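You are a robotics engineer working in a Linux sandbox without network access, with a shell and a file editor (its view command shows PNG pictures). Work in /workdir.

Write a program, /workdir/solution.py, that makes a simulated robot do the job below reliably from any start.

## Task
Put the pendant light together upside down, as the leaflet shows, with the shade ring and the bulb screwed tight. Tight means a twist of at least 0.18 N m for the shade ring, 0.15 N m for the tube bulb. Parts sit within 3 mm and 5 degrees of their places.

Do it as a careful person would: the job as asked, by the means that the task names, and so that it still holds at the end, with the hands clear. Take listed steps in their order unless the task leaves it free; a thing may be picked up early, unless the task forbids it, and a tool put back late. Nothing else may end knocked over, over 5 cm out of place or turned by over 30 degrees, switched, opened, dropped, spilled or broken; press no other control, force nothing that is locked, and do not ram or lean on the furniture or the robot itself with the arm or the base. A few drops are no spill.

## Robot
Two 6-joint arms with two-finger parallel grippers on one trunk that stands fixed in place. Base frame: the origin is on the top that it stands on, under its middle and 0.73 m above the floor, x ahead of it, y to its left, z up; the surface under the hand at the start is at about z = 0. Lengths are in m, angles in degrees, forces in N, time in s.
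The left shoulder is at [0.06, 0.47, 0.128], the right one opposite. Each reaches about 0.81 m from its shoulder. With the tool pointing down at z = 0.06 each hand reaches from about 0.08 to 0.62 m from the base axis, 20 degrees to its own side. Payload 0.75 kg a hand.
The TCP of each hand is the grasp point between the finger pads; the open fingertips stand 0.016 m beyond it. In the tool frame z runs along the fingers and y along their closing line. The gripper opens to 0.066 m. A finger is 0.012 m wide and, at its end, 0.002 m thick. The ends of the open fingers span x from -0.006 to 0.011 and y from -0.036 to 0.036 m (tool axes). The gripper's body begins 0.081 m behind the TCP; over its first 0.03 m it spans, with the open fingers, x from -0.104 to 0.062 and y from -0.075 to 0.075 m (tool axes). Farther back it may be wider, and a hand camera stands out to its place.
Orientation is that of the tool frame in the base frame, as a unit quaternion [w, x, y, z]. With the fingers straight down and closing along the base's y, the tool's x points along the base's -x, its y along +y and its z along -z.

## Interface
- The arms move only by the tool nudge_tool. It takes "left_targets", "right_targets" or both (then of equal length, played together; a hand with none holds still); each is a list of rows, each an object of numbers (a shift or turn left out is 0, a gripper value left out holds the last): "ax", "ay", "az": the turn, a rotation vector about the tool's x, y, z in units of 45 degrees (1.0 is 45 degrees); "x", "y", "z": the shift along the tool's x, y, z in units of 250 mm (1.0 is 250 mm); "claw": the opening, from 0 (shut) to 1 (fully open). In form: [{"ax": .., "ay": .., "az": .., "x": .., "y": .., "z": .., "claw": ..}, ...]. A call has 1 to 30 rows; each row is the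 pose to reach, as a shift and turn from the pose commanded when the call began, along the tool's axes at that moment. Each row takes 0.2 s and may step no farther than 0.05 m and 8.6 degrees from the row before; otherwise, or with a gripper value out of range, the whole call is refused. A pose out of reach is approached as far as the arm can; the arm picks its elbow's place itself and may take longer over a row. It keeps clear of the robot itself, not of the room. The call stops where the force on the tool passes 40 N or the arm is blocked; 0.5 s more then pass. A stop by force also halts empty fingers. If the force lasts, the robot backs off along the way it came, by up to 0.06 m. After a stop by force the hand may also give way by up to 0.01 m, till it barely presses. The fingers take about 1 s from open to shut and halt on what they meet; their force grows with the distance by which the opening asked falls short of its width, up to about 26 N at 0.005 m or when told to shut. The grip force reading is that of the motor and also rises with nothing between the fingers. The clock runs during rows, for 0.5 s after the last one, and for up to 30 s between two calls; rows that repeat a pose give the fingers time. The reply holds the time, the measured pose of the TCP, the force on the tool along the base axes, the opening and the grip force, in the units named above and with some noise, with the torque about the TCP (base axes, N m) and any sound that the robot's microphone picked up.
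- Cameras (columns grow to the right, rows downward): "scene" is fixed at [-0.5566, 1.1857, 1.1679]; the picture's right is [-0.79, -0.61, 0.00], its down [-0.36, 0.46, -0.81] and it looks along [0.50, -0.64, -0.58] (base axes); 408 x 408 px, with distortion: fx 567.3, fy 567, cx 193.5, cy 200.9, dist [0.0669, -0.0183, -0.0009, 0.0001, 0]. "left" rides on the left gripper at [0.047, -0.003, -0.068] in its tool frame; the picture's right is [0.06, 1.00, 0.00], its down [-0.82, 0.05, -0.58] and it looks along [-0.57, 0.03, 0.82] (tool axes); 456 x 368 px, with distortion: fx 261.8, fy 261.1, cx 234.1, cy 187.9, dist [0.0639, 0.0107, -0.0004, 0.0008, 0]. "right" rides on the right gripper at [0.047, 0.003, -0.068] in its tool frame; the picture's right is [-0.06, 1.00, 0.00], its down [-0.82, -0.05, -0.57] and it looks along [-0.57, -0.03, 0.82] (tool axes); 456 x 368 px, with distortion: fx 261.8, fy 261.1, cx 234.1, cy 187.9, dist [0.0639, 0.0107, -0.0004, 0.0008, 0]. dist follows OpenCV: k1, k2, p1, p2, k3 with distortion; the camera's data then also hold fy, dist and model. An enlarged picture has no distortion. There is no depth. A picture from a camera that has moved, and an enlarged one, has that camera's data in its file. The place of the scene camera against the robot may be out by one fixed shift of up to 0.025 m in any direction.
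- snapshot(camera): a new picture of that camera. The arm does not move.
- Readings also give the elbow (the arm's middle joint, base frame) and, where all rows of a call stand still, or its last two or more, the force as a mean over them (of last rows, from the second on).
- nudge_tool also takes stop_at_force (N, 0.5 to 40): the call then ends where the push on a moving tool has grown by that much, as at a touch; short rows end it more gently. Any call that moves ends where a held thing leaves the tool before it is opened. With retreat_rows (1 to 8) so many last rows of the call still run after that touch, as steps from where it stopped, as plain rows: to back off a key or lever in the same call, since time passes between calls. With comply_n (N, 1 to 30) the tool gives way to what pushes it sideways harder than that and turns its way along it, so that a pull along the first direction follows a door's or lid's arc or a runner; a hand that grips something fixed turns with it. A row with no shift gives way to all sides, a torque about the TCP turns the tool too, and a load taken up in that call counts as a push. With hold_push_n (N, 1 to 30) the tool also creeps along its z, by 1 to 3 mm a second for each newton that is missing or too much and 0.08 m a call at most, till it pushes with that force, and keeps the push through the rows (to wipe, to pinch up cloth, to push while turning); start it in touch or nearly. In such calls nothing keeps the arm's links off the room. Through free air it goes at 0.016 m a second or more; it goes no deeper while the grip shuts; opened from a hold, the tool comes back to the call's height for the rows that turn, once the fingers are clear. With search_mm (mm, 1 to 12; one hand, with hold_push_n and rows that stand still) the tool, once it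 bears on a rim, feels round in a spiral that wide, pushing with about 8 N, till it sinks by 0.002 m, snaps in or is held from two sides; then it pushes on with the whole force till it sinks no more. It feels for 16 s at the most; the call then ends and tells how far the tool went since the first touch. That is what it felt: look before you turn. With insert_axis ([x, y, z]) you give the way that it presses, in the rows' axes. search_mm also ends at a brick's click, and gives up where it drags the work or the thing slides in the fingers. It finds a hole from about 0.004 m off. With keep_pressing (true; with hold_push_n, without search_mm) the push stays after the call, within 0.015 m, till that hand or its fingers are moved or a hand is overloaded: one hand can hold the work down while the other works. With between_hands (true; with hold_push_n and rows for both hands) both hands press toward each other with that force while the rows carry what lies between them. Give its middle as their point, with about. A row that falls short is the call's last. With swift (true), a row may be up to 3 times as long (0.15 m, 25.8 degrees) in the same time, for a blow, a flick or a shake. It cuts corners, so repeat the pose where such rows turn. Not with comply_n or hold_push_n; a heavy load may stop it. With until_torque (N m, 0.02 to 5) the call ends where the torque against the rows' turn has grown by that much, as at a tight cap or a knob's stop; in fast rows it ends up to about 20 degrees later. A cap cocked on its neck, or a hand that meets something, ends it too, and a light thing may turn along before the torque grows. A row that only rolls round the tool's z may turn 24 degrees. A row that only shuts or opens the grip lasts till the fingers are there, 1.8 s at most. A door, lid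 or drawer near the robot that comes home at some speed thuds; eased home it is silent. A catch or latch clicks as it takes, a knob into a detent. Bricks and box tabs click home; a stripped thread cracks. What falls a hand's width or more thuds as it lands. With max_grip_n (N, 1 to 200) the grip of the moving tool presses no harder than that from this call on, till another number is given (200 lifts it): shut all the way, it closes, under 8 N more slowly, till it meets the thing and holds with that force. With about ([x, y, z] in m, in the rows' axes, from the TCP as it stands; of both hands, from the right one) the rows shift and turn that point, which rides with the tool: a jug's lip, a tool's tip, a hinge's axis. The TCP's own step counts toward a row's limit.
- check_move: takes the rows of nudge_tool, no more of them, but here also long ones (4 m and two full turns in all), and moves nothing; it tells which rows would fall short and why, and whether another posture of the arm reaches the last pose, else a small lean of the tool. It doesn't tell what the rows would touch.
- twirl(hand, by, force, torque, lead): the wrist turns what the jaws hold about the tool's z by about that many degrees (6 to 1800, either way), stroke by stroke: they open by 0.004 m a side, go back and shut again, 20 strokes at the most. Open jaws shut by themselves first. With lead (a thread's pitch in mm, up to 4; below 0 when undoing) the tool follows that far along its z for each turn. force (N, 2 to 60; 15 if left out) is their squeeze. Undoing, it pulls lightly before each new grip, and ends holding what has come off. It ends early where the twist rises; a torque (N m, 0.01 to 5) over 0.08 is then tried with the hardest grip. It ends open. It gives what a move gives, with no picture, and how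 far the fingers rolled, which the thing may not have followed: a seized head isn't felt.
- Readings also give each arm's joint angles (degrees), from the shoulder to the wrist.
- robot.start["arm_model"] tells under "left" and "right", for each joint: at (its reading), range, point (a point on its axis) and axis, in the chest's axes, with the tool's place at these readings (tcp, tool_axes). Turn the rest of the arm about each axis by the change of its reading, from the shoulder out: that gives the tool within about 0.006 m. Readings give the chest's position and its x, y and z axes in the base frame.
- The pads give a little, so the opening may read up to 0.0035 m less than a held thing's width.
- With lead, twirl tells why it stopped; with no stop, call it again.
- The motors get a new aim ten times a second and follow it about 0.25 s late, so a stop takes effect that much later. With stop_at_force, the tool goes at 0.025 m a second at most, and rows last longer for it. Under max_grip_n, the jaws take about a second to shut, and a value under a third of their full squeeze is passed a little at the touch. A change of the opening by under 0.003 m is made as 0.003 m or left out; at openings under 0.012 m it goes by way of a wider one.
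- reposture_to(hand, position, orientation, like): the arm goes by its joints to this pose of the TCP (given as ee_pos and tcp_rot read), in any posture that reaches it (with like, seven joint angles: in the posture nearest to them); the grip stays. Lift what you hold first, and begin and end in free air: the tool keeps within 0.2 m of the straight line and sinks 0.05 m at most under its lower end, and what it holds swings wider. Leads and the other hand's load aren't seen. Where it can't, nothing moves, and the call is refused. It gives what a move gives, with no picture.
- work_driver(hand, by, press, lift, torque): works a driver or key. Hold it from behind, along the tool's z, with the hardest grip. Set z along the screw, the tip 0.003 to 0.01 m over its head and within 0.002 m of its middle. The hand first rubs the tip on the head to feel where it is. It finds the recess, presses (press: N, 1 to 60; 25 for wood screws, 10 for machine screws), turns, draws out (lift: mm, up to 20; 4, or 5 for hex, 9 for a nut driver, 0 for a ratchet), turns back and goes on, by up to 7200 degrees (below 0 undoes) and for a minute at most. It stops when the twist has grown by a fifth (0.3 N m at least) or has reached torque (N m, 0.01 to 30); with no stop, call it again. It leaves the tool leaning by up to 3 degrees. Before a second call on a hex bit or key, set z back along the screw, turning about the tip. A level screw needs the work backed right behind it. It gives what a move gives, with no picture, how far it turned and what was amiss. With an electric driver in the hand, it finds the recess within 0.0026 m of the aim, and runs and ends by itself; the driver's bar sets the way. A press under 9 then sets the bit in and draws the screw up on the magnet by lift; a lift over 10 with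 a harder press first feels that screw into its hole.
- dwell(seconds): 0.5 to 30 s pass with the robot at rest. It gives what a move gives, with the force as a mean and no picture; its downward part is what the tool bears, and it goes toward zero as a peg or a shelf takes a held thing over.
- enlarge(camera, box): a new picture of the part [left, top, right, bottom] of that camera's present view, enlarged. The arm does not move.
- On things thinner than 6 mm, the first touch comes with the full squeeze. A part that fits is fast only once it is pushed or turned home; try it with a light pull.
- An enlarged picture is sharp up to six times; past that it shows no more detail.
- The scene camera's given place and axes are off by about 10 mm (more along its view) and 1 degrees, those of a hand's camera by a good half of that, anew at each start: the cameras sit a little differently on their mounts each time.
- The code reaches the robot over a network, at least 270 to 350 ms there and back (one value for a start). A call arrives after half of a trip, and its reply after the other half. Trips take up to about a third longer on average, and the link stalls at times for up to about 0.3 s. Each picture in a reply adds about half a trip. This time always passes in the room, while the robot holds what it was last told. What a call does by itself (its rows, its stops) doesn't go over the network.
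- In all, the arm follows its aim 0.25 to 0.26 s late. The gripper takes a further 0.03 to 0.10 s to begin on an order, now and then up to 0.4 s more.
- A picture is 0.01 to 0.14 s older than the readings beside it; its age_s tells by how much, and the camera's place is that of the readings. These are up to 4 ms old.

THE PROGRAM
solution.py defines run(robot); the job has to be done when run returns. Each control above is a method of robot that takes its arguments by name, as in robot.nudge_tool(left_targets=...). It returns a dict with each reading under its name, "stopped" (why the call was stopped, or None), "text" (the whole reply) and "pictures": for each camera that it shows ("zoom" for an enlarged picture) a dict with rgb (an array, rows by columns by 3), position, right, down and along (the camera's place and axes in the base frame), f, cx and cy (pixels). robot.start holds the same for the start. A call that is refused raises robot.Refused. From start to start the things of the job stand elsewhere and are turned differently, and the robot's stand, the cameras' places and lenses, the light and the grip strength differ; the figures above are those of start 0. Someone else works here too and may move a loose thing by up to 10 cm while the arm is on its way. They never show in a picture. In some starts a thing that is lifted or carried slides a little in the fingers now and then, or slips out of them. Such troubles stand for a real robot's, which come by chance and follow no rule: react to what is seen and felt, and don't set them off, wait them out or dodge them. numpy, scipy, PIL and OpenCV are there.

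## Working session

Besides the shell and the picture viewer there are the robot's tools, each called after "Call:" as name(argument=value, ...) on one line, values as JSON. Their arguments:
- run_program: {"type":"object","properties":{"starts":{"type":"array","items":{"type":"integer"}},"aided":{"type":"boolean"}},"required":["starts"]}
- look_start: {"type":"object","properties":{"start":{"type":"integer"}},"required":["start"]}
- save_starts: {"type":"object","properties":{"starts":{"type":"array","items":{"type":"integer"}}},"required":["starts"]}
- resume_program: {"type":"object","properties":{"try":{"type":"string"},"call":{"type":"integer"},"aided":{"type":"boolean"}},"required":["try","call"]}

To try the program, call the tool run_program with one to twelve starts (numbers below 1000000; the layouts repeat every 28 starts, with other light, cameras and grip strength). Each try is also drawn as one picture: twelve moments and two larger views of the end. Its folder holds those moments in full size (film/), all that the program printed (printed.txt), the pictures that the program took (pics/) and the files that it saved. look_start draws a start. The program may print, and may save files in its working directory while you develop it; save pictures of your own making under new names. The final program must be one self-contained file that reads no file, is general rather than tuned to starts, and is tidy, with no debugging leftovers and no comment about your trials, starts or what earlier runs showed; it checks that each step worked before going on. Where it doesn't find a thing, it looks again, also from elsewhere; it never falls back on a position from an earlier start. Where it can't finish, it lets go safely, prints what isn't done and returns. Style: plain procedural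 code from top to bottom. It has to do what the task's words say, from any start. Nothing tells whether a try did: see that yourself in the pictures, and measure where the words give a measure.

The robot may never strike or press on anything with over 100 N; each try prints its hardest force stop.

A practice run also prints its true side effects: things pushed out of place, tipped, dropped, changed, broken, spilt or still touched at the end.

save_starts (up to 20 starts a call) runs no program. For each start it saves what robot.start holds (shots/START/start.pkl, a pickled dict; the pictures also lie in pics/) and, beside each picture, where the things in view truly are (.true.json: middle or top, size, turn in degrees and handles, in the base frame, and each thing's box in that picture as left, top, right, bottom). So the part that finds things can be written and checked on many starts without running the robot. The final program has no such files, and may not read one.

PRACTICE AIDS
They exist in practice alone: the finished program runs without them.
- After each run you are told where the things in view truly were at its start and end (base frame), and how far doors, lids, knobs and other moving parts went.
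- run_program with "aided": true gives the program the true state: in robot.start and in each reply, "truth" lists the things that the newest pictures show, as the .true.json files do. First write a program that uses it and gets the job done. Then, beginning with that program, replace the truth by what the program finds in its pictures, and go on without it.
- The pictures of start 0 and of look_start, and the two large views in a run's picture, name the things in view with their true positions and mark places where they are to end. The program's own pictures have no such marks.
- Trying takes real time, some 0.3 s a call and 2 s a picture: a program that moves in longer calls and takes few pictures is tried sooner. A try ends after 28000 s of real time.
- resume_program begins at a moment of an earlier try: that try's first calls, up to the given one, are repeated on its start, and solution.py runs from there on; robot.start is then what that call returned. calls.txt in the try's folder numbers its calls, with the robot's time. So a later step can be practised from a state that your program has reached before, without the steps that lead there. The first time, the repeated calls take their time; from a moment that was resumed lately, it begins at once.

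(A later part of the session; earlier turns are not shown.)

```bash
cd /workdir && ls && wc -l src/*.py && cat b.sh && cat src/a_base.py src/b_vision.py
```

```text
__pycache__
b.sh
dev
mk.sh
pics
runs
shots
show_truth.py
solution.py
src
src_v1
src_v2
src_v3
src_v4
start0
  376 src/a_base.py
  324 src/b_vision.py
  170 src/c_find.py
  278 src/d_plan.py
  644 src/e_steps.py
 1792 total
#!/bin/bash
/workdir/mk.sh "src/a_base.py src/b_vision.py src/c_find.py src/d_plan.py src/e_steps.py" "$@"
"""Put the pendant light together: collar, shade, washer, shade ring, bulb.

Lengths are in metres, angles in radians unless a name or call says degrees.
A pose is a 4 x 4 matrix. A part's own frame has z along its axis and its origin
in the middle of its lower end.
"""
import itertools
from collections import Counter, namedtuple

import cv2
import numpy as np
from numpy.linalg import inv, norm
from scipy.ndimage import map_coordinates
from scipy.optimize import least_squares
from scipy.spatial.transform import Rotation

# ---------------------------------------------------------------- the kit

BOARD_TOP = 0.012
BOARD_HALF = (0.15, 0.31)
PLATE_TOP = 0.032
PLATE_HALF = 0.0597
SOCKET_TOP = 0.142
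SHADE_RADIUS = 0.0945
SHADE_HEIGHT = 0.043
BULB_LENGTH = 0.11
BULB_RADIUS = 0.0215
CAP_LENGTH = 0.026


def ring_profile(outer, inner, height, bevel):
    return [(inner + bevel, 0), (outer - bevel, 0), (outer, bevel), (outer, height - bevel),
            (outer - bevel, height), (inner + bevel, height), (inner, height - bevel),
            (inner, bevel), (inner + bevel, 0)]


# Each round part as the (radius, height) corners of its section.
PROFILE = {
    "body": [(0, 0.110), (0.019, 0.110), (0.019, 0.140), (0.0172, SOCKET_TOP), (0, SOCKET_TOP)],
    "collar": ring_profile(0.0265, 0.0195, 0.012, 0.0009),
    "washer": ring_profile(0.027, 0.0193, 0.004, 0.0002),
    "ring": ring_profile(0.0265, 0.0191, 0.014, 0.0009),
    "shade": [(0.0205, 0), (0.048, 0), (0.095, 0.031), (0.095, SHADE_HEIGHT), (0.0935, SHADE_HEIGHT),
              (0.0935, 0.0315), (0.047, 0.0025), (0.0205, 0.0025), (0.0205, 0)],
    "bulb": [(0, 0), (0.005, 0), (0.013, 0.007), (0.013, CAP_LENGTH), (0.0145, CAP_LENGTH),
             (BULB_RADIUS, 0.047), (BULB_RADIUS, 0.09), (0.0211, 0.0945), (0.019, 0.0998),
             (0.0154, 0.1041), (0.0108, 0.1072), (0.0056, 0.1091), (0, BULB_LENGTH)],
}
STEM = [(0.012, PLATE_TOP), (0.012, 0.075), (0.024, 0.09), (0.024, 0.112), (0, 0.112)]
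PROFILE["foot"] = [(0.08, PLATE_TOP), *STEM]
HEIGHT = {name: max(z for _, z in corners) for name, corners in PROFILE.items()}
RADIUS = {name: max(r for r, _ in corners) for name, corners in PROFILE.items()}
COLOUR = {"body": "black", "foot": "gold", "collar": "gold", "shade": "white", "washer": "red", "ring": "black",
          "bulb": "white"}
RINGS = ("collar", "washer", "ring")
# The parts in their order, with the height of each one's lower end when it is home.
SEAT = {"collar": 0.112, "shade": 0.124, "washer": 0.127, "ring": 0.131, "bulb": 0.121}

# ---------------------------------------------------------------- the robot

HANDS = ("right", "left")
SIDE = {"right": -1, "left": 1}
JOINTS = [0, 1, 3, 4, 5, 6]     # of the seven readings, those that move
FINGERTIP = 0.016               # beyond the TCP
FULL_OPENING = 0.066
PLAY = np.radians([0.32, 0.05, 0.25, 0.11, 0.13, 0.37])     # how far friction holds back each unloaded joint
GIVE = np.array([0, 0.043, 0.03, 0.048, 0.031, 0])          # how far gravity bends it, per metre of lever
# Likely size of an arm's reading errors: six joint offsets, then the camera's shift and turn.
ERROR_SIZE = np.r_[np.radians([1.2, 0.8, 0.8, 2.5, 2.5, 2.5]), [0.006] * 3, np.radians([0.7] * 3)]

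link = {}           # the robot and its newest readings
arms = {}           # per hand: joint model, reading errors, commanded joints
places = {}         # pose of each thing as last seen
lost = {}           # per part that is not in places, the point where it was last
sightings = []      # measurements that the calibration rests on
failed_grips = []   # (hand, tool pose) of the grips that ended in trouble
fitted = []         # parts that are on the body
tight = []          # parts that are screwed tight
refits = []         # one entry for each time that a part was taken off the body again


# ---------------------------------------------------------------- poses

def frame(turn=np.eye(3), place=(0, 0, 0)):
    pose = np.eye(4)
    pose[:3, :3] = turn
    pose[:3, 3] = place
    return pose


def rotation(vector):
    return cv2.Rodrigues(np.asarray(vector, float))[0]


def rotation_vector(turn):
    return Rotation.from_matrix(turn).as_rotvec()


def motion(six):
    """The pose that a shift and a rotation vector give."""
    return frame(rotation(six[3:6]), six[:3])


def difference(first, second):
    """Shift and turn from one pose to another, along the first one's axes."""
    change = inv(first) @ second
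    return np.r_[change[:3, 3], rotation_vector(change[:3, :3])]


def carry(pose, points):
    """Points of a pose's own frame, in the frame around it."""
    return np.asarray(points) @ pose[:3, :3].T + pose[:3, 3]


def shifted(pose, shift):
    return frame(pose[:3, :3], pose[:3, 3] + shift)


def spin(degrees):
    return frame(rotation([0, 0, np.radians(degrees)]))


def downward(yaw, lean=0):
    """Tool pointing down, its camera looking along yaw; lean turns it about the closing line."""
    return tipped(yaw, np.radians(180 + lean))


def tilt(pose):
    """Degrees between a pose's z axis and the vertical."""
    return np.degrees(np.arccos(min(1, abs(pose[2, 2]))))


def middle(name, pose):
    return carry(pose, [0, 0, HEIGHT[name] / 2])


def centred(name, turn, centre):
    """The pose of a part that is turned so, with its middle at this point."""
    return frame(turn, centre - turn[:, 2] * HEIGHT[name] / 2)


def tipped(heading, slope):
    """The turn that tips the z axis by a slope toward a heading (degrees)."""
    return spin(heading)[:3, :3] @ rotation([0, slope, 0])


def bearing(vector):
    """Degrees from the x axis to a vector, seen from above."""
    return np.degrees(np.arctan2(vector[1], vector[0]))


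def unit(vectors):
    return vectors / (norm(vectors, axis=-1, keepdims=True) + 1e-12)


# ---------------------------------------------------------------- arm model

def call(control, **arguments):
    """Use one of the robot's controls and keep its readings."""
    try:
        reply = getattr(link["robot"], control)(**arguments)
    except link["robot"].Refused as refusal:
        raise RuntimeError(f"the robot refused: {refusal}") from None
    if "left_ee_pos" in reply:
        link["now"] = reply
    return reply


def reading(hand, name):
    return link["now"][f"{hand}_{name}"]


def forward(hand, angles):
    """The tool's pose at these joint angles, and its Jacobian."""
    arm, pose, axes, points = arms[hand], np.eye(4), [], []
    for axis, point, angle in zip(arm["axis"], arm["point"], angles - arm["at"]):
        axes.append(pose[:3, :3] @ axis)
        points.append(carry(pose, point))
        turn = rotation(axis * angle)
        pose = pose @ frame(turn, point - turn @ point)
    pose = pose @ arm["tool"]
    return pose, np.c_[np.cross(axes, pose[:3, 3] - points), axes].T


def inverse(hand, target, angles):
    """Joint angles for a pose, sought from the given ones, and whether they reach it."""
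    for _ in range(40):
        pose, jacobian = forward(hand, angles)
        miss = np.r_[target[:3, 3] - pose[:3, 3], rotation_vector(target[:3, :3] @ pose[:3, :3].T)]
        if norm(miss) < 2e-5:
            break
        change = jacobian.T @ np.linalg.solve(jacobian @ jacobian.T + 1e-5 * np.eye(6), miss)
        angles = angles + change * min(1, 0.4 / abs(change).max())
        angles[2] = max(angles[2], arms[hand]["stretched"] + 0.04)     # else the elbow might flip over
    return angles, norm(miss) < 1e-3


def read_pose(hand):
    w, x, y, z = reading(hand, "tcp_rot")
    return frame(Rotation.from_quat([x, y, z, w]).as_matrix(), reading(hand, "ee_pos"))


def read_joints(hand):
    """The joint readings, made finer by the pose reading."""
    return inverse(hand, read_pose(hand), np.radians(reading(hand, "joint angles"))[JOINTS])[0]


def slack(hand, angles):
    """How far the joints sag from their command, and how far friction holds them off that."""
    sag = GIVE * forward(hand, angles)[1][2]
    return sag, PLAY + 0.62 * abs(sag)


def resting_aim(hand):
    """The command under which the arm just stays where it is."""
    angles = read_joints(hand)
    return angles + slack(hand, angles)[0]


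def tool_pose(hand):
    """Where the tool truly is."""
    return forward(hand, read_joints(hand) + arms[hand]["error"][:6])[0]


def wrist_offset(hand, pose):
    """From the shoulder to the wrist, with the tool at this pose."""
    return pose[:3, 3] - arms[hand]["hand length"] * pose[:3, 2] - arms[hand]["point"][1]


def posture(hand, target, spare=False):
    """Joint readings at which the tool truly has this pose; None if that is not in reach, or has none to spare."""
    arm, wrist = arms[hand], wrist_offset(hand, target)
    if norm(wrist) > arm["reach"] - 0.01 * spare:
        return None
    angles = np.array([np.arctan2(wrist[1], wrist[0]) * arm["axis"][0][2], 0.2, 1.4, 0, 1.2, 0])
    turn = forward(hand, angles)[0][:3, :3]
    turn = rotation(np.cross(turn[:, 2], target[:3, 2])) @ turn
    angles[5] = rotation_vector(turn.T @ target[:3, :3])[2] * arm["roll sign"]
    angles, reached = inverse(hand, target, angles)
    angles = (angles - arm["error"][:6] + np.pi) % (2 * np.pi) - np.pi
    low, high = arm["range"].T
    margin = min((angles - low).min(), (high - angles).min(), angles[4] - 0.15)
    return angles if reached and margin > (0.17 if spare else 0.06) else None


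def set_up(robot):
    """Begin with nothing known but the robot's own description of its arms and cameras."""
    for store in (link, arms, places, lost, sightings, failed_grips, fitted, tight, refits):
        store.clear()
    link.update(robot=robot, now=robot.start)
    chest = np.array(robot.start["chest position"])
    for hand in HANDS:
        model, picture = robot.start["arm_model"][hand], robot.start["pictures"][hand]
        camera_axes = Rotation.from_matrix(np.c_[picture["right"], picture["down"], picture["along"]]).as_matrix()
        point = np.array(model["point"])[JOINTS] + chest
        tool = frame(Rotation.from_matrix(np.array(model["tool_axes"]).T).as_matrix(), model["tcp"] + chest)
        upper_arm, forearm = point[2] - point[1], point[4] - point[2]
        arms[hand] = {
            "axis": unit(np.array(model["axis"])[JOINTS]), "point": point, "tool": tool,
            "at": np.radians(model["at"])[JOINTS], "range": np.radians(model["range"])[JOINTS],
            "hand length": norm(tool[:3, 3] - point[4]), "roll sign": np.sign(model["axis"][6] @ tool[:3, 2]),
            "reach": 0.99 * (norm(upper_arm) + norm(forearm)),
            "stretched": np.radians(model["at"][3]) - np.arccos(unit(upper_arm) @ unit(forearm)),
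            "mount": inv(read_pose(hand)) @ frame(camera_axes, picture["position"]),
            "error": np.zeros(12), "holds": None, "grip": None, "origin": tool, "parked": False,
        }
        arms[hand]["aim"] = resting_aim(hand)


# ---------------------------------------------------------------- moving

def held_pose(hand):
    return tool_pose(hand) @ inv(arms[hand]["holds"][1])


def lose_hold(hand):
    """Note where the held part got away, and break off the step."""
    name = arms[hand]["holds"][0]
    lost[name] = middle(name, held_pose(hand))
    arms[hand]["holds"] = None
    raise RuntimeError(f"the {name} has slipped out of the fingers")


def play(hand, path, opening=None, **options):
    """Send commanded poses as rows. True if the torque asked for ended them; any other stop raises."""
    arm = arms[hand]
    for first in range(0, len(path), 28):
        start, rows = forward(hand, arm["aim"])[0], []
        for pose in path[first:first + 28]:
            step = difference(start, pose) / np.r_[[0.25] * 3, [np.pi / 4] * 3]
            rows.append(dict(zip(("x", "y", "z", "ax", "ay", "az"), map(float, step))))
            arm["aim"] = inverse(hand, pose, arm["aim"])[0]
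        if opening is not None:
            rows[0]["claw"] = min(1, opening / FULL_OPENING)
        reply = call("nudge_tool", **{hand + "_targets": rows}, **options)
        stopped = reply["stopped"]
        if stopped or "out of reach" in reply["text"]:
            arm["aim"] = resting_aim(hand)
        if stopped:
            if "torque grew" in stopped:
                return True
            if "left the tool" in stopped and arm["holds"]:
                lose_hold(hand)
            raise RuntimeError(stopped)
    return False


def straight(hand, aim, stride):
    """Commanded poses from the present aim to a new one; the TCP, or the part held, goes straight."""
    begin, holds = arms[hand]["aim"], arms[hand]["holds"]
    load = middle(holds[0], inv(holds[1])) if holds else np.zeros(3)
    start, end = carry(forward(hand, begin)[0], load), carry(forward(hand, aim)[0], load)
    count = int(norm(end - start) / stride) + 1
    while True:
        path = [frame(forward(hand, begin + (aim - begin) * part)[0][:3, :3], start + (end - start) * part)
                @ frame(place=-load) for part in np.linspace(0, 1, count + 1)]
        turn = np.degrees(max(norm(difference(a, b)[3:]) for a, b in zip(path, path[1:])))
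        if turn <= 8:
            return path[1:]
        count = max(count + 1, int(count * turn / 8))


def foresee(hand, path):
    """The joint readings to be expected after these commanded poses."""
    angles, aim = read_joints(hand), arms[hand]["aim"]
    for pose in path:
        aim = inverse(hand, pose, aim)[0]
        sag, friction = slack(hand, aim)
        angles = np.clip(angles, aim - sag - friction, aim - sag + friction)
    return angles


def move(hand, target, opening=None, stride=0.03):
    """Go straight to a true pose, aiming past it by what friction and gravity will take off."""
    arm, goal, before = arms[hand], posture(hand, target), read_joints(hand)
    if goal is None:
        raise RuntimeError(f"the {hand} hand can't reach the place")
    way = np.sign(goal - before) * (abs(goal - before) > np.radians([0.08, 0.15, 0.15, 0.15, 0.15, 0.3]))
    sag, friction = slack(hand, goal)
    aim = np.where(way != 0, goal + sag + friction * way, arm["aim"])
    for _ in range(2):
        aim = aim + np.clip(goal - foresee(hand, straight(hand, aim, stride)), -0.05, 0.05)
    path = straight(hand, aim, stride)
    expected = foresee(hand, path)
    play(hand, path, opening)
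    if norm(tool_pose(hand)[:3, 3] - target[:3, 3]) > 0.025:
        raise RuntimeError(f"the {hand} hand didn't get to the place")
    # Commands are relative and can't be read back: the arm's answer corrects the record of them.
    arm["aim"] = arm["aim"] + 0.4 * np.clip(read_joints(hand) - expected, -0.02, 0.02)


def trim(hand, place, point=np.zeros(3), tolerance=0.0009):
< truncated lines 377-428 >
...3), np.clip(points[:, 1] / depth, -3, 3)
    k1, k2, p1, p2, _ = view["dist"]
    r2 = np.minimum(x * x + y * y, 2)
    scale = 1 + k1 * r2 + k2 * r2 * r2
    return np.c_[view["f"] * (x * scale + 2 * p1 * x * y + p2 * (r2 + 2 * x * x)) + view["cx"],
                 view["fy"] * (y * scale + 2 * p2 * x * y + p1 * (r2 + 2 * y * y)) + view["cy"]]


def sample(image, pixels, outside=0.0):
    return map_coordinates(image, [pixels[..., 1], pixels[..., 0]], order=1, cval=outside)


def mount(hand, error=None):
    """The camera's true pose in the tool's frame."""
    error = arms[hand]["error"] if error is None else error
    return arms[hand]["mount"] @ motion(error[6:])


def camera_pose(view, error=None):
    error = arms[view["hand"]]["error"] if error is None else error
    return forward(view["hand"], view["joints"] + error[:6])[0] @ mount(view["hand"], error)


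def finger_corners(opening, side, back):
    """The corners of a finger's section, this far back from its tip."""
    inner, outer = opening / 2, opening / 2 + 0.002 + min(0.47 * back, 0.025)
    return [(x, side * y, FINGERTIP - back)
            for x in (0.009 + 0.19 * back, -0.002 - 0.2 * back) for y in (inner, outer)]


def look(hand):
    """Take a picture with a hand's camera and mark what its own fingers hide."""
    view = dict(call("snapshot", camera=hand)["pictures"][hand])
    view.update(hand=hand, joints=read_joints(hand), opening=reading(hand, "grip_width"), maps=colour_maps(view["rgb"]))
    fingers = np.zeros(view["rgb"].shape[:2], np.uint8)
    for side in (-1, 1):
        corners = sum((finger_corners(view["opening"], side, back) for back in np.arange(0, 0.075, 0.01)), [])
        pixels = project(view, carry(inv(mount(hand)), corners))
        cv2.fillConvexPoly(fingers, cv2.convexHull(pixels.astype(np.int32)), 1)
    view["free"] = 1.0 - cv2.dilate(fingers, np.ones((9, 9), np.uint8))
    return view


# ---------------------------------------------------------------- edges of the parts

def first_hit(profile, eye, rays):
    """How far along each ray (in ray lengths) it meets a round part; inf if it doesn't."""
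    corners = np.array(profile)
    (r0, z0), (dr, dz) = corners[:-1].T, np.diff(corners, axis=0).T
    flat = abs(dz) < 1e-6
    with np.errstate(all="ignore"):
        start, growth = r0 + dr / dz * (eye[2] - z0), dr / dz * rays[:, 2:]
        a = (rays[:, :2] ** 2).sum(1)[:, None] - growth ** 2
        b = (rays[:, :2] @ eye[:2])[:, None] - start * growth
        root = np.sqrt(b * b - a * (eye[:2] @ eye[:2] - start ** 2))
        far = np.where(flat, (z0 - eye[2]) / rays[:, 2:], np.stack([(root - b) / a, (-root - b) / a]))
        radius = np.hypot(eye[0] + far * rays[:, :1], eye[1] + far * rays[:, 1:2])
        part = np.where(flat, (radius - r0) / dr, (eye[2] + far * rays[:, 2:] - z0) / dz)
    return np.where((part >= 0) & (part <= 1) & (far > 0), far, np.inf).min((0, 2))


def circle(radius, height, count):
    """Points of a level circle and its direction there."""
    angle = np.arange(count) * 2 * np.pi / count
    cos, sin = np.cos(angle), np.sin(angle)
    return np.c_[radius * cos, radius * sin, np.full(count, height)], np.c_[-sin, cos, 0 * sin]


def outline(profile, eye):
    """Points on a round part's outline as seen from the eye, with outward normals."""
    pieces = []
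    for (r0, z0), (r1, z1) in zip(profile, profile[1:]):
        if r0 > 0:
            pieces.append(circle(r0, z0, 48))
        if abs(z1 - z0) > 0.001:
            slope = (r1 - r0) / (z1 - z0)
            cos = (r0 + slope * (eye[2] - z0)) / max(np.hypot(*eye[:2]), 1e-6)
            if abs(cos) < 1:
                count = int(abs(z1 - z0) / 0.003) + 1
                heights = z0 + (z1 - z0) * (np.arange(count) + 0.5) / count
                radii = r0 + slope * (heights - z0)
                for angle in np.arctan2(eye[1], eye[0]) + np.array([1, -1]) * np.arccos(cos):
                    out = np.array([np.cos(angle), np.sin(angle)])
                    pieces.append((np.c_[radii[:, None] * out, heights], np.tile([*slope * out, 1], (count, 1))))
    points, along = map(np.vstack, zip(*pieces))
    normals = unit(np.cross(along, points - eye))
    ahead, behind = (np.isfinite(first_hit(profile, eye, points + gap * normals - eye)) for gap in (1e-4, -1e-4))
    normals[ahead] *= -1
    return points[ahead != behind], normals[ahead != behind]


def facing(points, along, eye, outward):
    """Edge points with their normals across the line of sight, on the outward side."""
    normals = unit(np.cross(along, points - eye))
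    return points, normals * np.sign((normals * outward).sum(-1))[:, None]


def body_edges(eye):
    """The socket's outline and the far edges of the plate."""
    points, normals = outline(PROFILE["body"], eye)
    upper = points[:, 2] > 0.113
    edges = [(points[upper], normals[upper], "black")]
    for out in np.array([(1, 0, 0), (0, 1, 0), (-1, 0, 0), (0, -1, 0)]):
        if eye @ out < PLATE_HALF:
            along = np.cross([0, 0, 1], out)
            points = PLATE_HALF * (out + np.linspace(-0.9, 0.9, 14)[:, None] * along) + [0, 0, PLATE_TOP]
            stem = [(0, PLATE_TOP), (0.012, PLATE_TOP), (0.028, 0.09), (0.028, 0.145), (0, 0.145)]
            points = points[first_hit(stem, eye, points - eye) > 1]
            edges.append((*facing(points, along, eye, out), "gold"))
    return edges


def shade_edges(eye):
    """Where the shade's white inside ends, at its rim and at its hole."""
    edges = []
    for radius, height, count, side in ((0.0935, SHADE_HEIGHT, 144, 1), (0.0205, 0.0025, 40, -1)):
        points, along = circle(radius, height, count)
        seen = first_hit(PROFILE["shade"], eye, points - eye) > 0.97
        edges.append((*facing(points[seen], along[seen], eye, side * points[seen] * [1, 1, 0]), "white"))
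    return edges


def bulb_edges(eye, on_bench):
    """On the bench the glass is white. In the hand's shadow or over the shade, any contrast counts."""
    points, normals = outline(PROFILE["bulb"], eye)
    if on_bench:
        glass = points[:, 2] >= CAP_LENGTH
        return [(points[glass], normals[glass], "white")]
    seam, along = circle(0.0145, CAP_LENGTH, 48)
    seen = first_hit(PROFILE["bulb"], eye, seam - eye) > 0.99
    return [(points, normals, "any"), (*facing(seam[seen], along[seen], eye, np.array([0, 0, -1])), "any")]


def finger_edges(eye, opening):
    """The upper, end and inner edge of both fingers."""
    edges = []
    for side in (-1, 1):
        upper = np.array([0.009, side * opening / 2, FINGERTIP])
        under = np.array([-0.0017, side * opening / 2, FINGERTIP])
        for start, along, outward in ((upper, np.array([0.18, side * 0.47, -1]) * 0.025, (1, 0, 0)),
                                      (upper, under - upper, (0, -side, 0)),
                                      (under, np.array([-0.16, 0, -1]) * 0.03, (0, -side, 0))):
            points = start + np.linspace(0.12, 0.88, 14)[:, None] * along
            edges.append((*facing(points, along, eye, np.array(outward)), "black"))
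    return edges


def visible_edges(view, name, pose, blockers):
    """Edges of a thing at a pose (camera frame) that show among the blockers.

    Before something of its own colour an edge is lost, except that brass on brass still shows some contrast.
    """
    eye = inv(pose)[:3, 3]
    if name == "fingers":
        return finger_edges(eye, view["opening"])
    if name == "body":
        edges = body_edges(eye)
    elif name == "shade":
        edges = shade_edges(eye)
    elif name == "bulb":
        edges = bulb_edges(eye, carry(camera_pose(view), middle(name, pose))[2] < 0.06)
    else:
        edges = [(*outline(PROFILE[name], eye), COLOUR[name])]
    visible = []
    for points, normals, colour in edges:
        seen = sample(view["free"], project(view, carry(pose, points))) > 0.9
        backed_alike = np.zeros(len(points), bool)
        for gap in (-0.0012, 0.0012) if blockers else ():
            hits = []
            for other, other_pose in blockers:
                there = inv(other_pose) @ pose
                source = carry(there, eye)
                hits.append(first_hit(PROFILE[other], source, carry(there, points + gap * normals) - source))
            alike = np.array([COLOUR[other] == colour for other, _ in blockers])[np.argmin(hits, 0)]
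            seen &= np.min(hits, 0) > 0.98
            backed_alike = alike & np.isfinite(np.min(hits, 0))
        visible.append((points[seen & ~backed_alike], normals[seen & ~backed_alike], colour))
        if name == "collar":
            visible.append((points[seen & backed_alike], normals[seen & backed_alike], "any"))
    return visible


def find_edges(view, colour, points, normals, span):
    """Along each normal (camera frame), the pixel where the colour ends, and how clearly."""
    pixels = project(view, points)
    across = unit(project(view, points + 1e-4 * normals) - pixels)
    steps = np.arange(-span - 2, span + 2.01, 0.5)
    line = pixels[:, None] + steps[:, None] * across[:, None]
    rgb = np.stack([sample(view["maps"]["rgb"][..., channel], line, np.nan) for channel in range(3)], -1)
    if colour == "any":
        fall = 2 * norm(np.log((rgb[:, :-6] + 12) / (rgb[:, 6:] + 12)), axis=2)
    else:
        match = sample(view["maps"][colour], line, np.nan)
        fall = match[:, :-6] - match[:, 6:]
    fall, steps, rows = np.nan_to_num(fall), steps[3:-3], np.arange(len(points))
    best = np.argmax(fall * (1 - 0.3 * (steps / (span + 1)) ** 2), 1)
    strength = fall[rows, best]
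    change = np.nan_to_num(norm(rgb[:, 2:-4] - rgb[:, 4:-2], axis=2))
    best = np.argmax(np.where(abs(np.arange(len(steps)) - best[:, None]) <= 3, change, -1), 1)
    best = np.clip(best, 1, len(steps) - 2)
    before, peak, after = (change[rows, best + k] for k in (-1, 0, 1))
    offset = steps[best] + 0.5 * np.clip(0.5 * (before - after) / np.minimum(before - 2 * peak + after, -1e-6), -1, 1)
    return pixels + offset[:, None] * across, across, np.clip(strength / 0.3, 0, 1) * (strength > 0.1)


def fit(view, name, guess, unsure, span, blockers=()):
    """Fit a thing's edges to a picture from a guessed pose (camera frame).

    unsure is the likely error of the guess along the thing's own axes, span how far (m) to seek.
    Gives the pose, the weight matrix of that measurement, and the count and share of edges that agree.
    """
    # The seventh unknown is how far (pixels) blur and shadow move all edges outward.
    change, prior = np.zeros(7), np.diag(1 / np.square([*unsure, 0.3]))
    reach = np.clip(view["f"] * span / norm(carry(guess, [0, 0, HEIGHT.get(name, 0)])), 3, 30)
    for pixel_span in np.geomspace(reach, 2, 5):
        pose, found = guess @ motion(change), []
        for points, normals, colour in visible_edges(view, name, pose, blockers):
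            if len(points):
                found.append((points, *find_edges(view, colour, carry(pose, points),
                                                  normals @ pose[:3, :3].T, pixel_span)))
        if not found:
            return {"pose": guess, "count": 0, "share": 0}
        points, pixels, across, clear = map(np.concatenate, zip(*found))
        for _ in range(5):
            misses = [((project(view, carry(guess @ motion(change + nudge), points)) - pixels) * across).sum(1)
                      for nudge in 1e-5 * np.eye(7, k=-1)]
            miss = misses[0] + change[6]
            slope = np.c_[(np.array(misses[1:]) - misses[0]).T / 1e-5, np.ones(len(miss))]
            weight = clear / (1 + (miss / (pixel_span / 3.5)) ** 2) / (pixel_span / 2) ** 2
            weights = slope.T @ (slope * weight[:, None])
            change -= np.linalg.solve(weights + prior, slope.T @ (weight * miss) + prior @ change)
    agree = (abs(miss) < 1.2) & (clear > 0.4)
    weights = weights[:6, :6] - np.outer(weights[6, :6], weights[6, :6]) / (weights[6, 6] + prior[6, 6])
    return {"pose": guess @ motion(change), "weights": weights, "count": agree.sum(), "share": agree.mean()}


def doubt(sideways, upward, tilt_degrees, spin_degrees=0.01):
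    """The likely errors of a pose, along and about its own axes."""
    return np.r_[sideways, sideways, upward, np.radians([tilt_degrees, tilt_degrees, spin_degrees])]


# ---------------------------------------------------------------- calibration

def note(view, name, result):
    """Keep a measurement of the fingers or of a thing at rest for the calibration."""
    floor = doubt(0.0002, 0.0003, 0.15, 0.15) if name == "fingers" else doubt(0.0006, 0.0006, 0.2, 0.2)
    spread = inv(result["weights"] + 1e-3 * np.eye(6)) + np.diag(floor ** 2)
    sightings.append({"hand": view["hand"], "joints": view["joints"], "name": name, "pose": result["pose"],
                      "scale": np.linalg.cholesky(inv(spread)).T})


def calibrate():
    """Find the joint offsets and camera places that best explain all sightings."""
    names = sorted({seen["name"] for seen in sightings} - {"fingers"})

    def unpack(values):
        errors = dict(zip(HANDS, values[:24].reshape(2, 12) * ERROR_SIZE))
        slides = values[24:].reshape(-1, 3) * [0.02, 0.02, 0.2]
        return errors, {name: shifted(places[name], [x, y, 0]) @ spin(np.degrees(turn))
                        for name, (x, y, turn) in zip(names, slides)}

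    def misfit(values):
        errors, poses = unpack(values)
        parts = [values]
        for seen in sightings:
            error = errors[seen["hand"]]
            if seen["name"] == "fingers":
                expected = inv(mount(seen["hand"], error))
            else:
                expected = inv(camera_pose(seen, error)) @ poses[seen["name"]]
            miss = seen["scale"] @ difference(seen["pose"], expected)
            parts.append(miss / (1 + miss @ miss / 25) ** 0.35)
        return np.concatenate(parts)

    start = np.r_[np.concatenate([arms[hand]["error"] / ERROR_SIZE for hand in HANDS]), np.zeros(3 * len(names))]
    errors, poses = unpack(least_squares(misfit, start, ftol=1e-4, max_nfev=25).x)
    places.update(poses)
    for hand in HANDS:
        arms[hand]["error"] = errors[hand]


def sight_fingers(view):
    """Measure where the camera sits, from the edges of the fingers in its picture."""
    guess = inv(mount(view["hand"]))
    edges = finger_edges(inv(guess)[:3, 3], view["opening"])
    points, normals = (np.vstack([edge[k] for edge in edges]) for k in (0, 1))

    def contrast(pose):
        inside, outside = (sample(view["maps"]["black"], project(view, carry(pose, points + gap * normals)))
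                           for gap in (-0.0012, 0.0012))
        return (inside - outside).sum()

    steps = np.arange(-0.015, 0.0151, 0.0015)
    guess = max((shifted(guess, shift) for shift in itertools.product(steps, steps, steps[::2])), key=contrast)
    result = fit(view, "fingers", guess, doubt(0.004, 0.004, 1, 1), 0.003)
    if result["share"] > 0.5:
        note(view, "fingers", result)
```

```bash
cd /workdir && cat src/c_find.py
```

```text
# ---------------------------------------------------------------- finding things

CELL = 0.0025
GRID = np.stack(np.meshgrid(np.arange(0.0, 0.66, CELL), np.arange(-0.62, 0.56, CELL), indexing="ij"), -1)


def stencil(name, heading):
    """Seen from above and turned by heading: the cells that a thing covers and those around it."""
    span = np.arange(-48, 49) * CELL if name == "shade" else np.arange(-32, 33) * CELL
    x, y = np.meshgrid(span, span, indexing="ij")
    along, across = np.moveaxis(np.stack([x, y], -1) @ spin(heading)[:2, :2], -1, 0)
    radius = np.hypot(x, y)
    if name == "body":
        edge = np.maximum(abs(along), abs(across))
        return edge < 0.055, (edge > 0.065) & (edge < 0.078)
    if name == "shade":
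        return (radius > 0.03) & (radius < 0.085), (radius > 0.1) & (radius < 0.115)
    if name == "bulb":
        glass = np.hypot(along - np.clip(along, -0.003, 0.034), across)
        neck = (along > -0.05) & (along < 0) & (abs(across) < np.maximum(0.011, 0.019 + 0.3 * along))
        inside = (glass < 0.019) | neck
        near, far = (cv2.dilate(inside.astype(np.uint8), cv2.getStructuringElement(cv2.MORPH_ELLIPSE, (k, k))) > 0
                     for k in (5, 11))
        return inside, far & ~near
    return (radius > 0.019) & (radius < 0.027), (radius < 0.011) | (radius > 0.033) & (radius < 0.038)


def lying_pose(name, place, heading, level):
    """A thing as it would lie on a level with its middle over this place."""
    if name == "bulb":
        return centred(name, tipped(heading, np.pi / 2), [*place, level + BULB_RADIUS])
    return frame(spin(heading)[:3, :3], [*place, level])


def local_mean(values, shown, cells):
    """The mean of the shown values under a stencil at each place; nan where too few are shown."""
    kernel = (cells / cells.sum()).astype(np.float32)
    share, total = (cv2.filter2D(image, -1, kernel, borderType=cv2.BORDER_CONSTANT)
                    for image in (shown, shown * values))
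    return np.where(share > 0.65, total / np.maximum(share, 0.1), np.nan)


def peaks(view, name, level, region=True):
    """Likely (place, heading) pairs of a thing, from the picture laid flat at a level."""
    points = np.c_[GRID.reshape(-1, 2), np.full(GRID[..., 0].size, level)]
    in_camera = carry(inv(camera_pose(view)), points)
    pixels = project(view, in_camera)
    shown = (sample(view["free"], pixels) * (in_camera[:, 2] > 0.02)).reshape(GRID.shape[:2]).astype(np.float32)
    colour = "gold" if name == "body" else COLOUR[name]
    match = sample(view["maps"][colour], pixels).reshape(shown.shape)
    headings = {"body": range(-45, 45, 9), "bulb": range(0, 360, 12)}.get(name, [0])
    scores = []
    for heading in headings:
        inside, around = stencil(name, heading)
        if name == "bulb":      # it has to stand out from the brightest of what is around it
            backdrop = np.log(np.maximum(local_mean(np.exp(3 * match), shown, around), 1)) / 3
        else:
            backdrop = local_mean(match, shown, around)
        scores.append(np.nan_to_num(local_mean(match, shown, inside) - backdrop))
    best, which = np.max(scores, 0) * region, np.argmax(scores, 0)
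    found = []
    while len(found) < 4 and best.max() > 0.15:
        cell = np.unravel_index(best.argmax(), best.shape)
        found.append((GRID[cell], headings[which[cell]]))
        best[norm(GRID - GRID[cell], axis=2) < max(0.035, RADIUS[name])] = 0
    return found


def leaning(name, centre, around, slopes):
    """Poses of a round part that slopes down by these angles away from another thing's axis."""
    return [centred(name, tipped(bearing(centre - places[around][:3, 3]), slope), centre) for slope in slopes]


def bulbs_in_dish():
    """The ways a bulb can rest in the fitted shade: leaning on its rim, or lying beside or across the ring."""
    rests = [centred("bulb", tipped(0, 0.96), [0.07, 0, 0.178])]
    rests += [centred("bulb", tipped(heading, np.pi / 2), [0.046, 0, 0.155]) for heading in (90, -90)]
    rests += [centred("bulb", tipped(heading, np.pi / 2), [0.04, 0, 0.164]) for heading in (0, 25, -25)]
    return [places["body"] @ spin(around) @ rest for around in range(0, 360, 12) for rest in rests]


def guesses(view, name):
    """Likely poses of a thing: on the bench and, for the part in work, also on the lamp."""
    if name == "body":
        return [lying_pose(name, *peak, 0) for peak in peaks(view, name, PLATE_TOP)]
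    poses = []
    for place, heading in peaks(view, name, {"shade": 0.045, "bulb": 0.03}.get(name, 0.022)):
        pose = lying_pose(name, place, heading, BOARD_TOP)
        if name in RINGS and in_dish([*place, 0.04]):
            centre = np.r_[place, ground([[*place, 0.04]], name)[0] + HEIGHT[name] / 2 + 0.003]
            poses += leaning(name, centre, "shade", (0, -0.35))
        poses.append(settled(name, pose) if name in RINGS else pose)
    if name == in_work():
        poses += [home(name, lift=lift) for lift in (0, 0.011)]
        if name in RINGS:
            for place, _ in peaks(view, name, 0.142, norm(GRID - places["body"][:2, 3], axis=2) < 0.08):
                poses += leaning(name, np.r_[place, 0.135 + HEIGHT[name] / 2], "body", (0, -0.35, 0.35, 0.8))
        elif name == "bulb" and (name not in places or places[name][2, 3] > 0.1):
            poses += bulbs_in_dish()
    return poses


def measure(view, name, guess, unsure, span, blockers=(), least_share=0.6):
    """Fit a thing near a guessed pose (base frame); the result's "world" is where it is. None if it isn't."""
    camera = camera_pose(view)
    result = fit(view, name, inv(camera) @ guess, unsure, span,
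                 [(other, inv(camera) @ pose) for other, pose in blockers])
    result["world"] = camera @ result["pose"]
    return result if result["share"] > least_share and result["count"] > 32 * least_share else None


def plausible(name, pose):
    """Whether a thing could lie so: on something, and not inside a fixture or another part."""
    centre = middle(name, pose)
    if name == "body":
        return abs(pose[2, 3]) < 0.04
    local = carry(inv(places["body"]), [centre])
    if centre[2] > 0.1:
        return name == in_work() and norm(local[0, :2]) < 0.085 and centre[2] < 0.2
    return (-0.012 < centre[2] - ground([centre], name)[0] < 0.045
            and box_distance(FIXTURES, local) > (0.016 if name == "bulb" else 0)
            and all(norm(centre - middle(other, there)) > 0.025 for other, there in others(name) if other != "shade"))


def hiding(name):
    """The things that may hide a part."""
    return others(name) + [("foot", places["body"])]


def quality(result):
    return result["share"] * result["count"] ** 0.5


def find(view, name):
    """Seek a thing anywhere in a picture. The result's "merit" tells how sure and near it is."""
    found = []
    for guess in guesses(view, name):
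        if name in ("body", "shade"):
            blockers = hiding(name) if name == "shade" else ()
            result = measure(view, name, guess, doubt(0.012, 0.012, 4, 5), 0.012, blockers)
        else:
            result = measure(view, name, guess, doubt(0.008, 0.008, 10), 0.007, hiding(name))
        edge_on = result and name in RINGS and abs(unit(result["pose"][:3, 3]) @ result["pose"][:3, 2]) < 0.4
        if result and result["share"] > 0.67 and not edge_on and plausible(name, result["world"]):
            result["merit"] = result["share"] * min(1, result["count"] / 60) - 0.5 * norm(result["pose"][:3, 3])
            found.append(result)
    return max(found, key=lambda result: result["merit"], default=None)


def settled(name, pose, least_slope=0.3):
    """A measured pose as the part would rest there, with its y axis level. A lesser slope counts as none."""
    centre, axis = middle(name, pose), pose[:3, 2] * (np.sign(pose[2, 2]) if name in RINGS else 1)
    heading, slope = bearing(axis), np.arccos(np.clip(axis[2], -1, 1))
    local = carry(inv(places["body"]), centre)[:2]
    overhang = local - np.clip(local, *np.outer([-1, 1], np.subtract(BOARD_HALF, 0.003)))
    off_sticks = local - np.clip(local, *(STICKS[0][:2] + np.outer([-1, 1], (0.01, 0.015))))
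    if name in RINGS and (0 if slope > 0.2 else 0.006) < norm(overhang) < 0.027 and slope < 0.7:
        heading = bearing(places["body"][:2, :2] @ overhang)
        slope = np.arcsin(BOARD_TOP / (RADIUS[name] + max(0, norm(overhang) - 0.005)))
    elif name == "washer" and 0 < norm(off_sticks) < 0.04 and centre[2] < 0.04:
        heading, slope = bearing(places["body"][:2, :2] @ off_sticks), 0.19
    elif name == "ring" and norm(local) < 0.005:
        heading, slope = 0, 0
    elif slope < (0.06 if name == "shade" else 0.1 if centre[2] > 0.1 else least_slope):
        heading, slope = 0, 0
    lowest = ground([centre], name, -0.003)[0] + (BULB_RADIUS if name == "bulb" else HEIGHT[name] / 2)
    centre[2] = max(centre[2], lowest - 0.002)
    return centred(name, tipped(heading, slope), centre)
```

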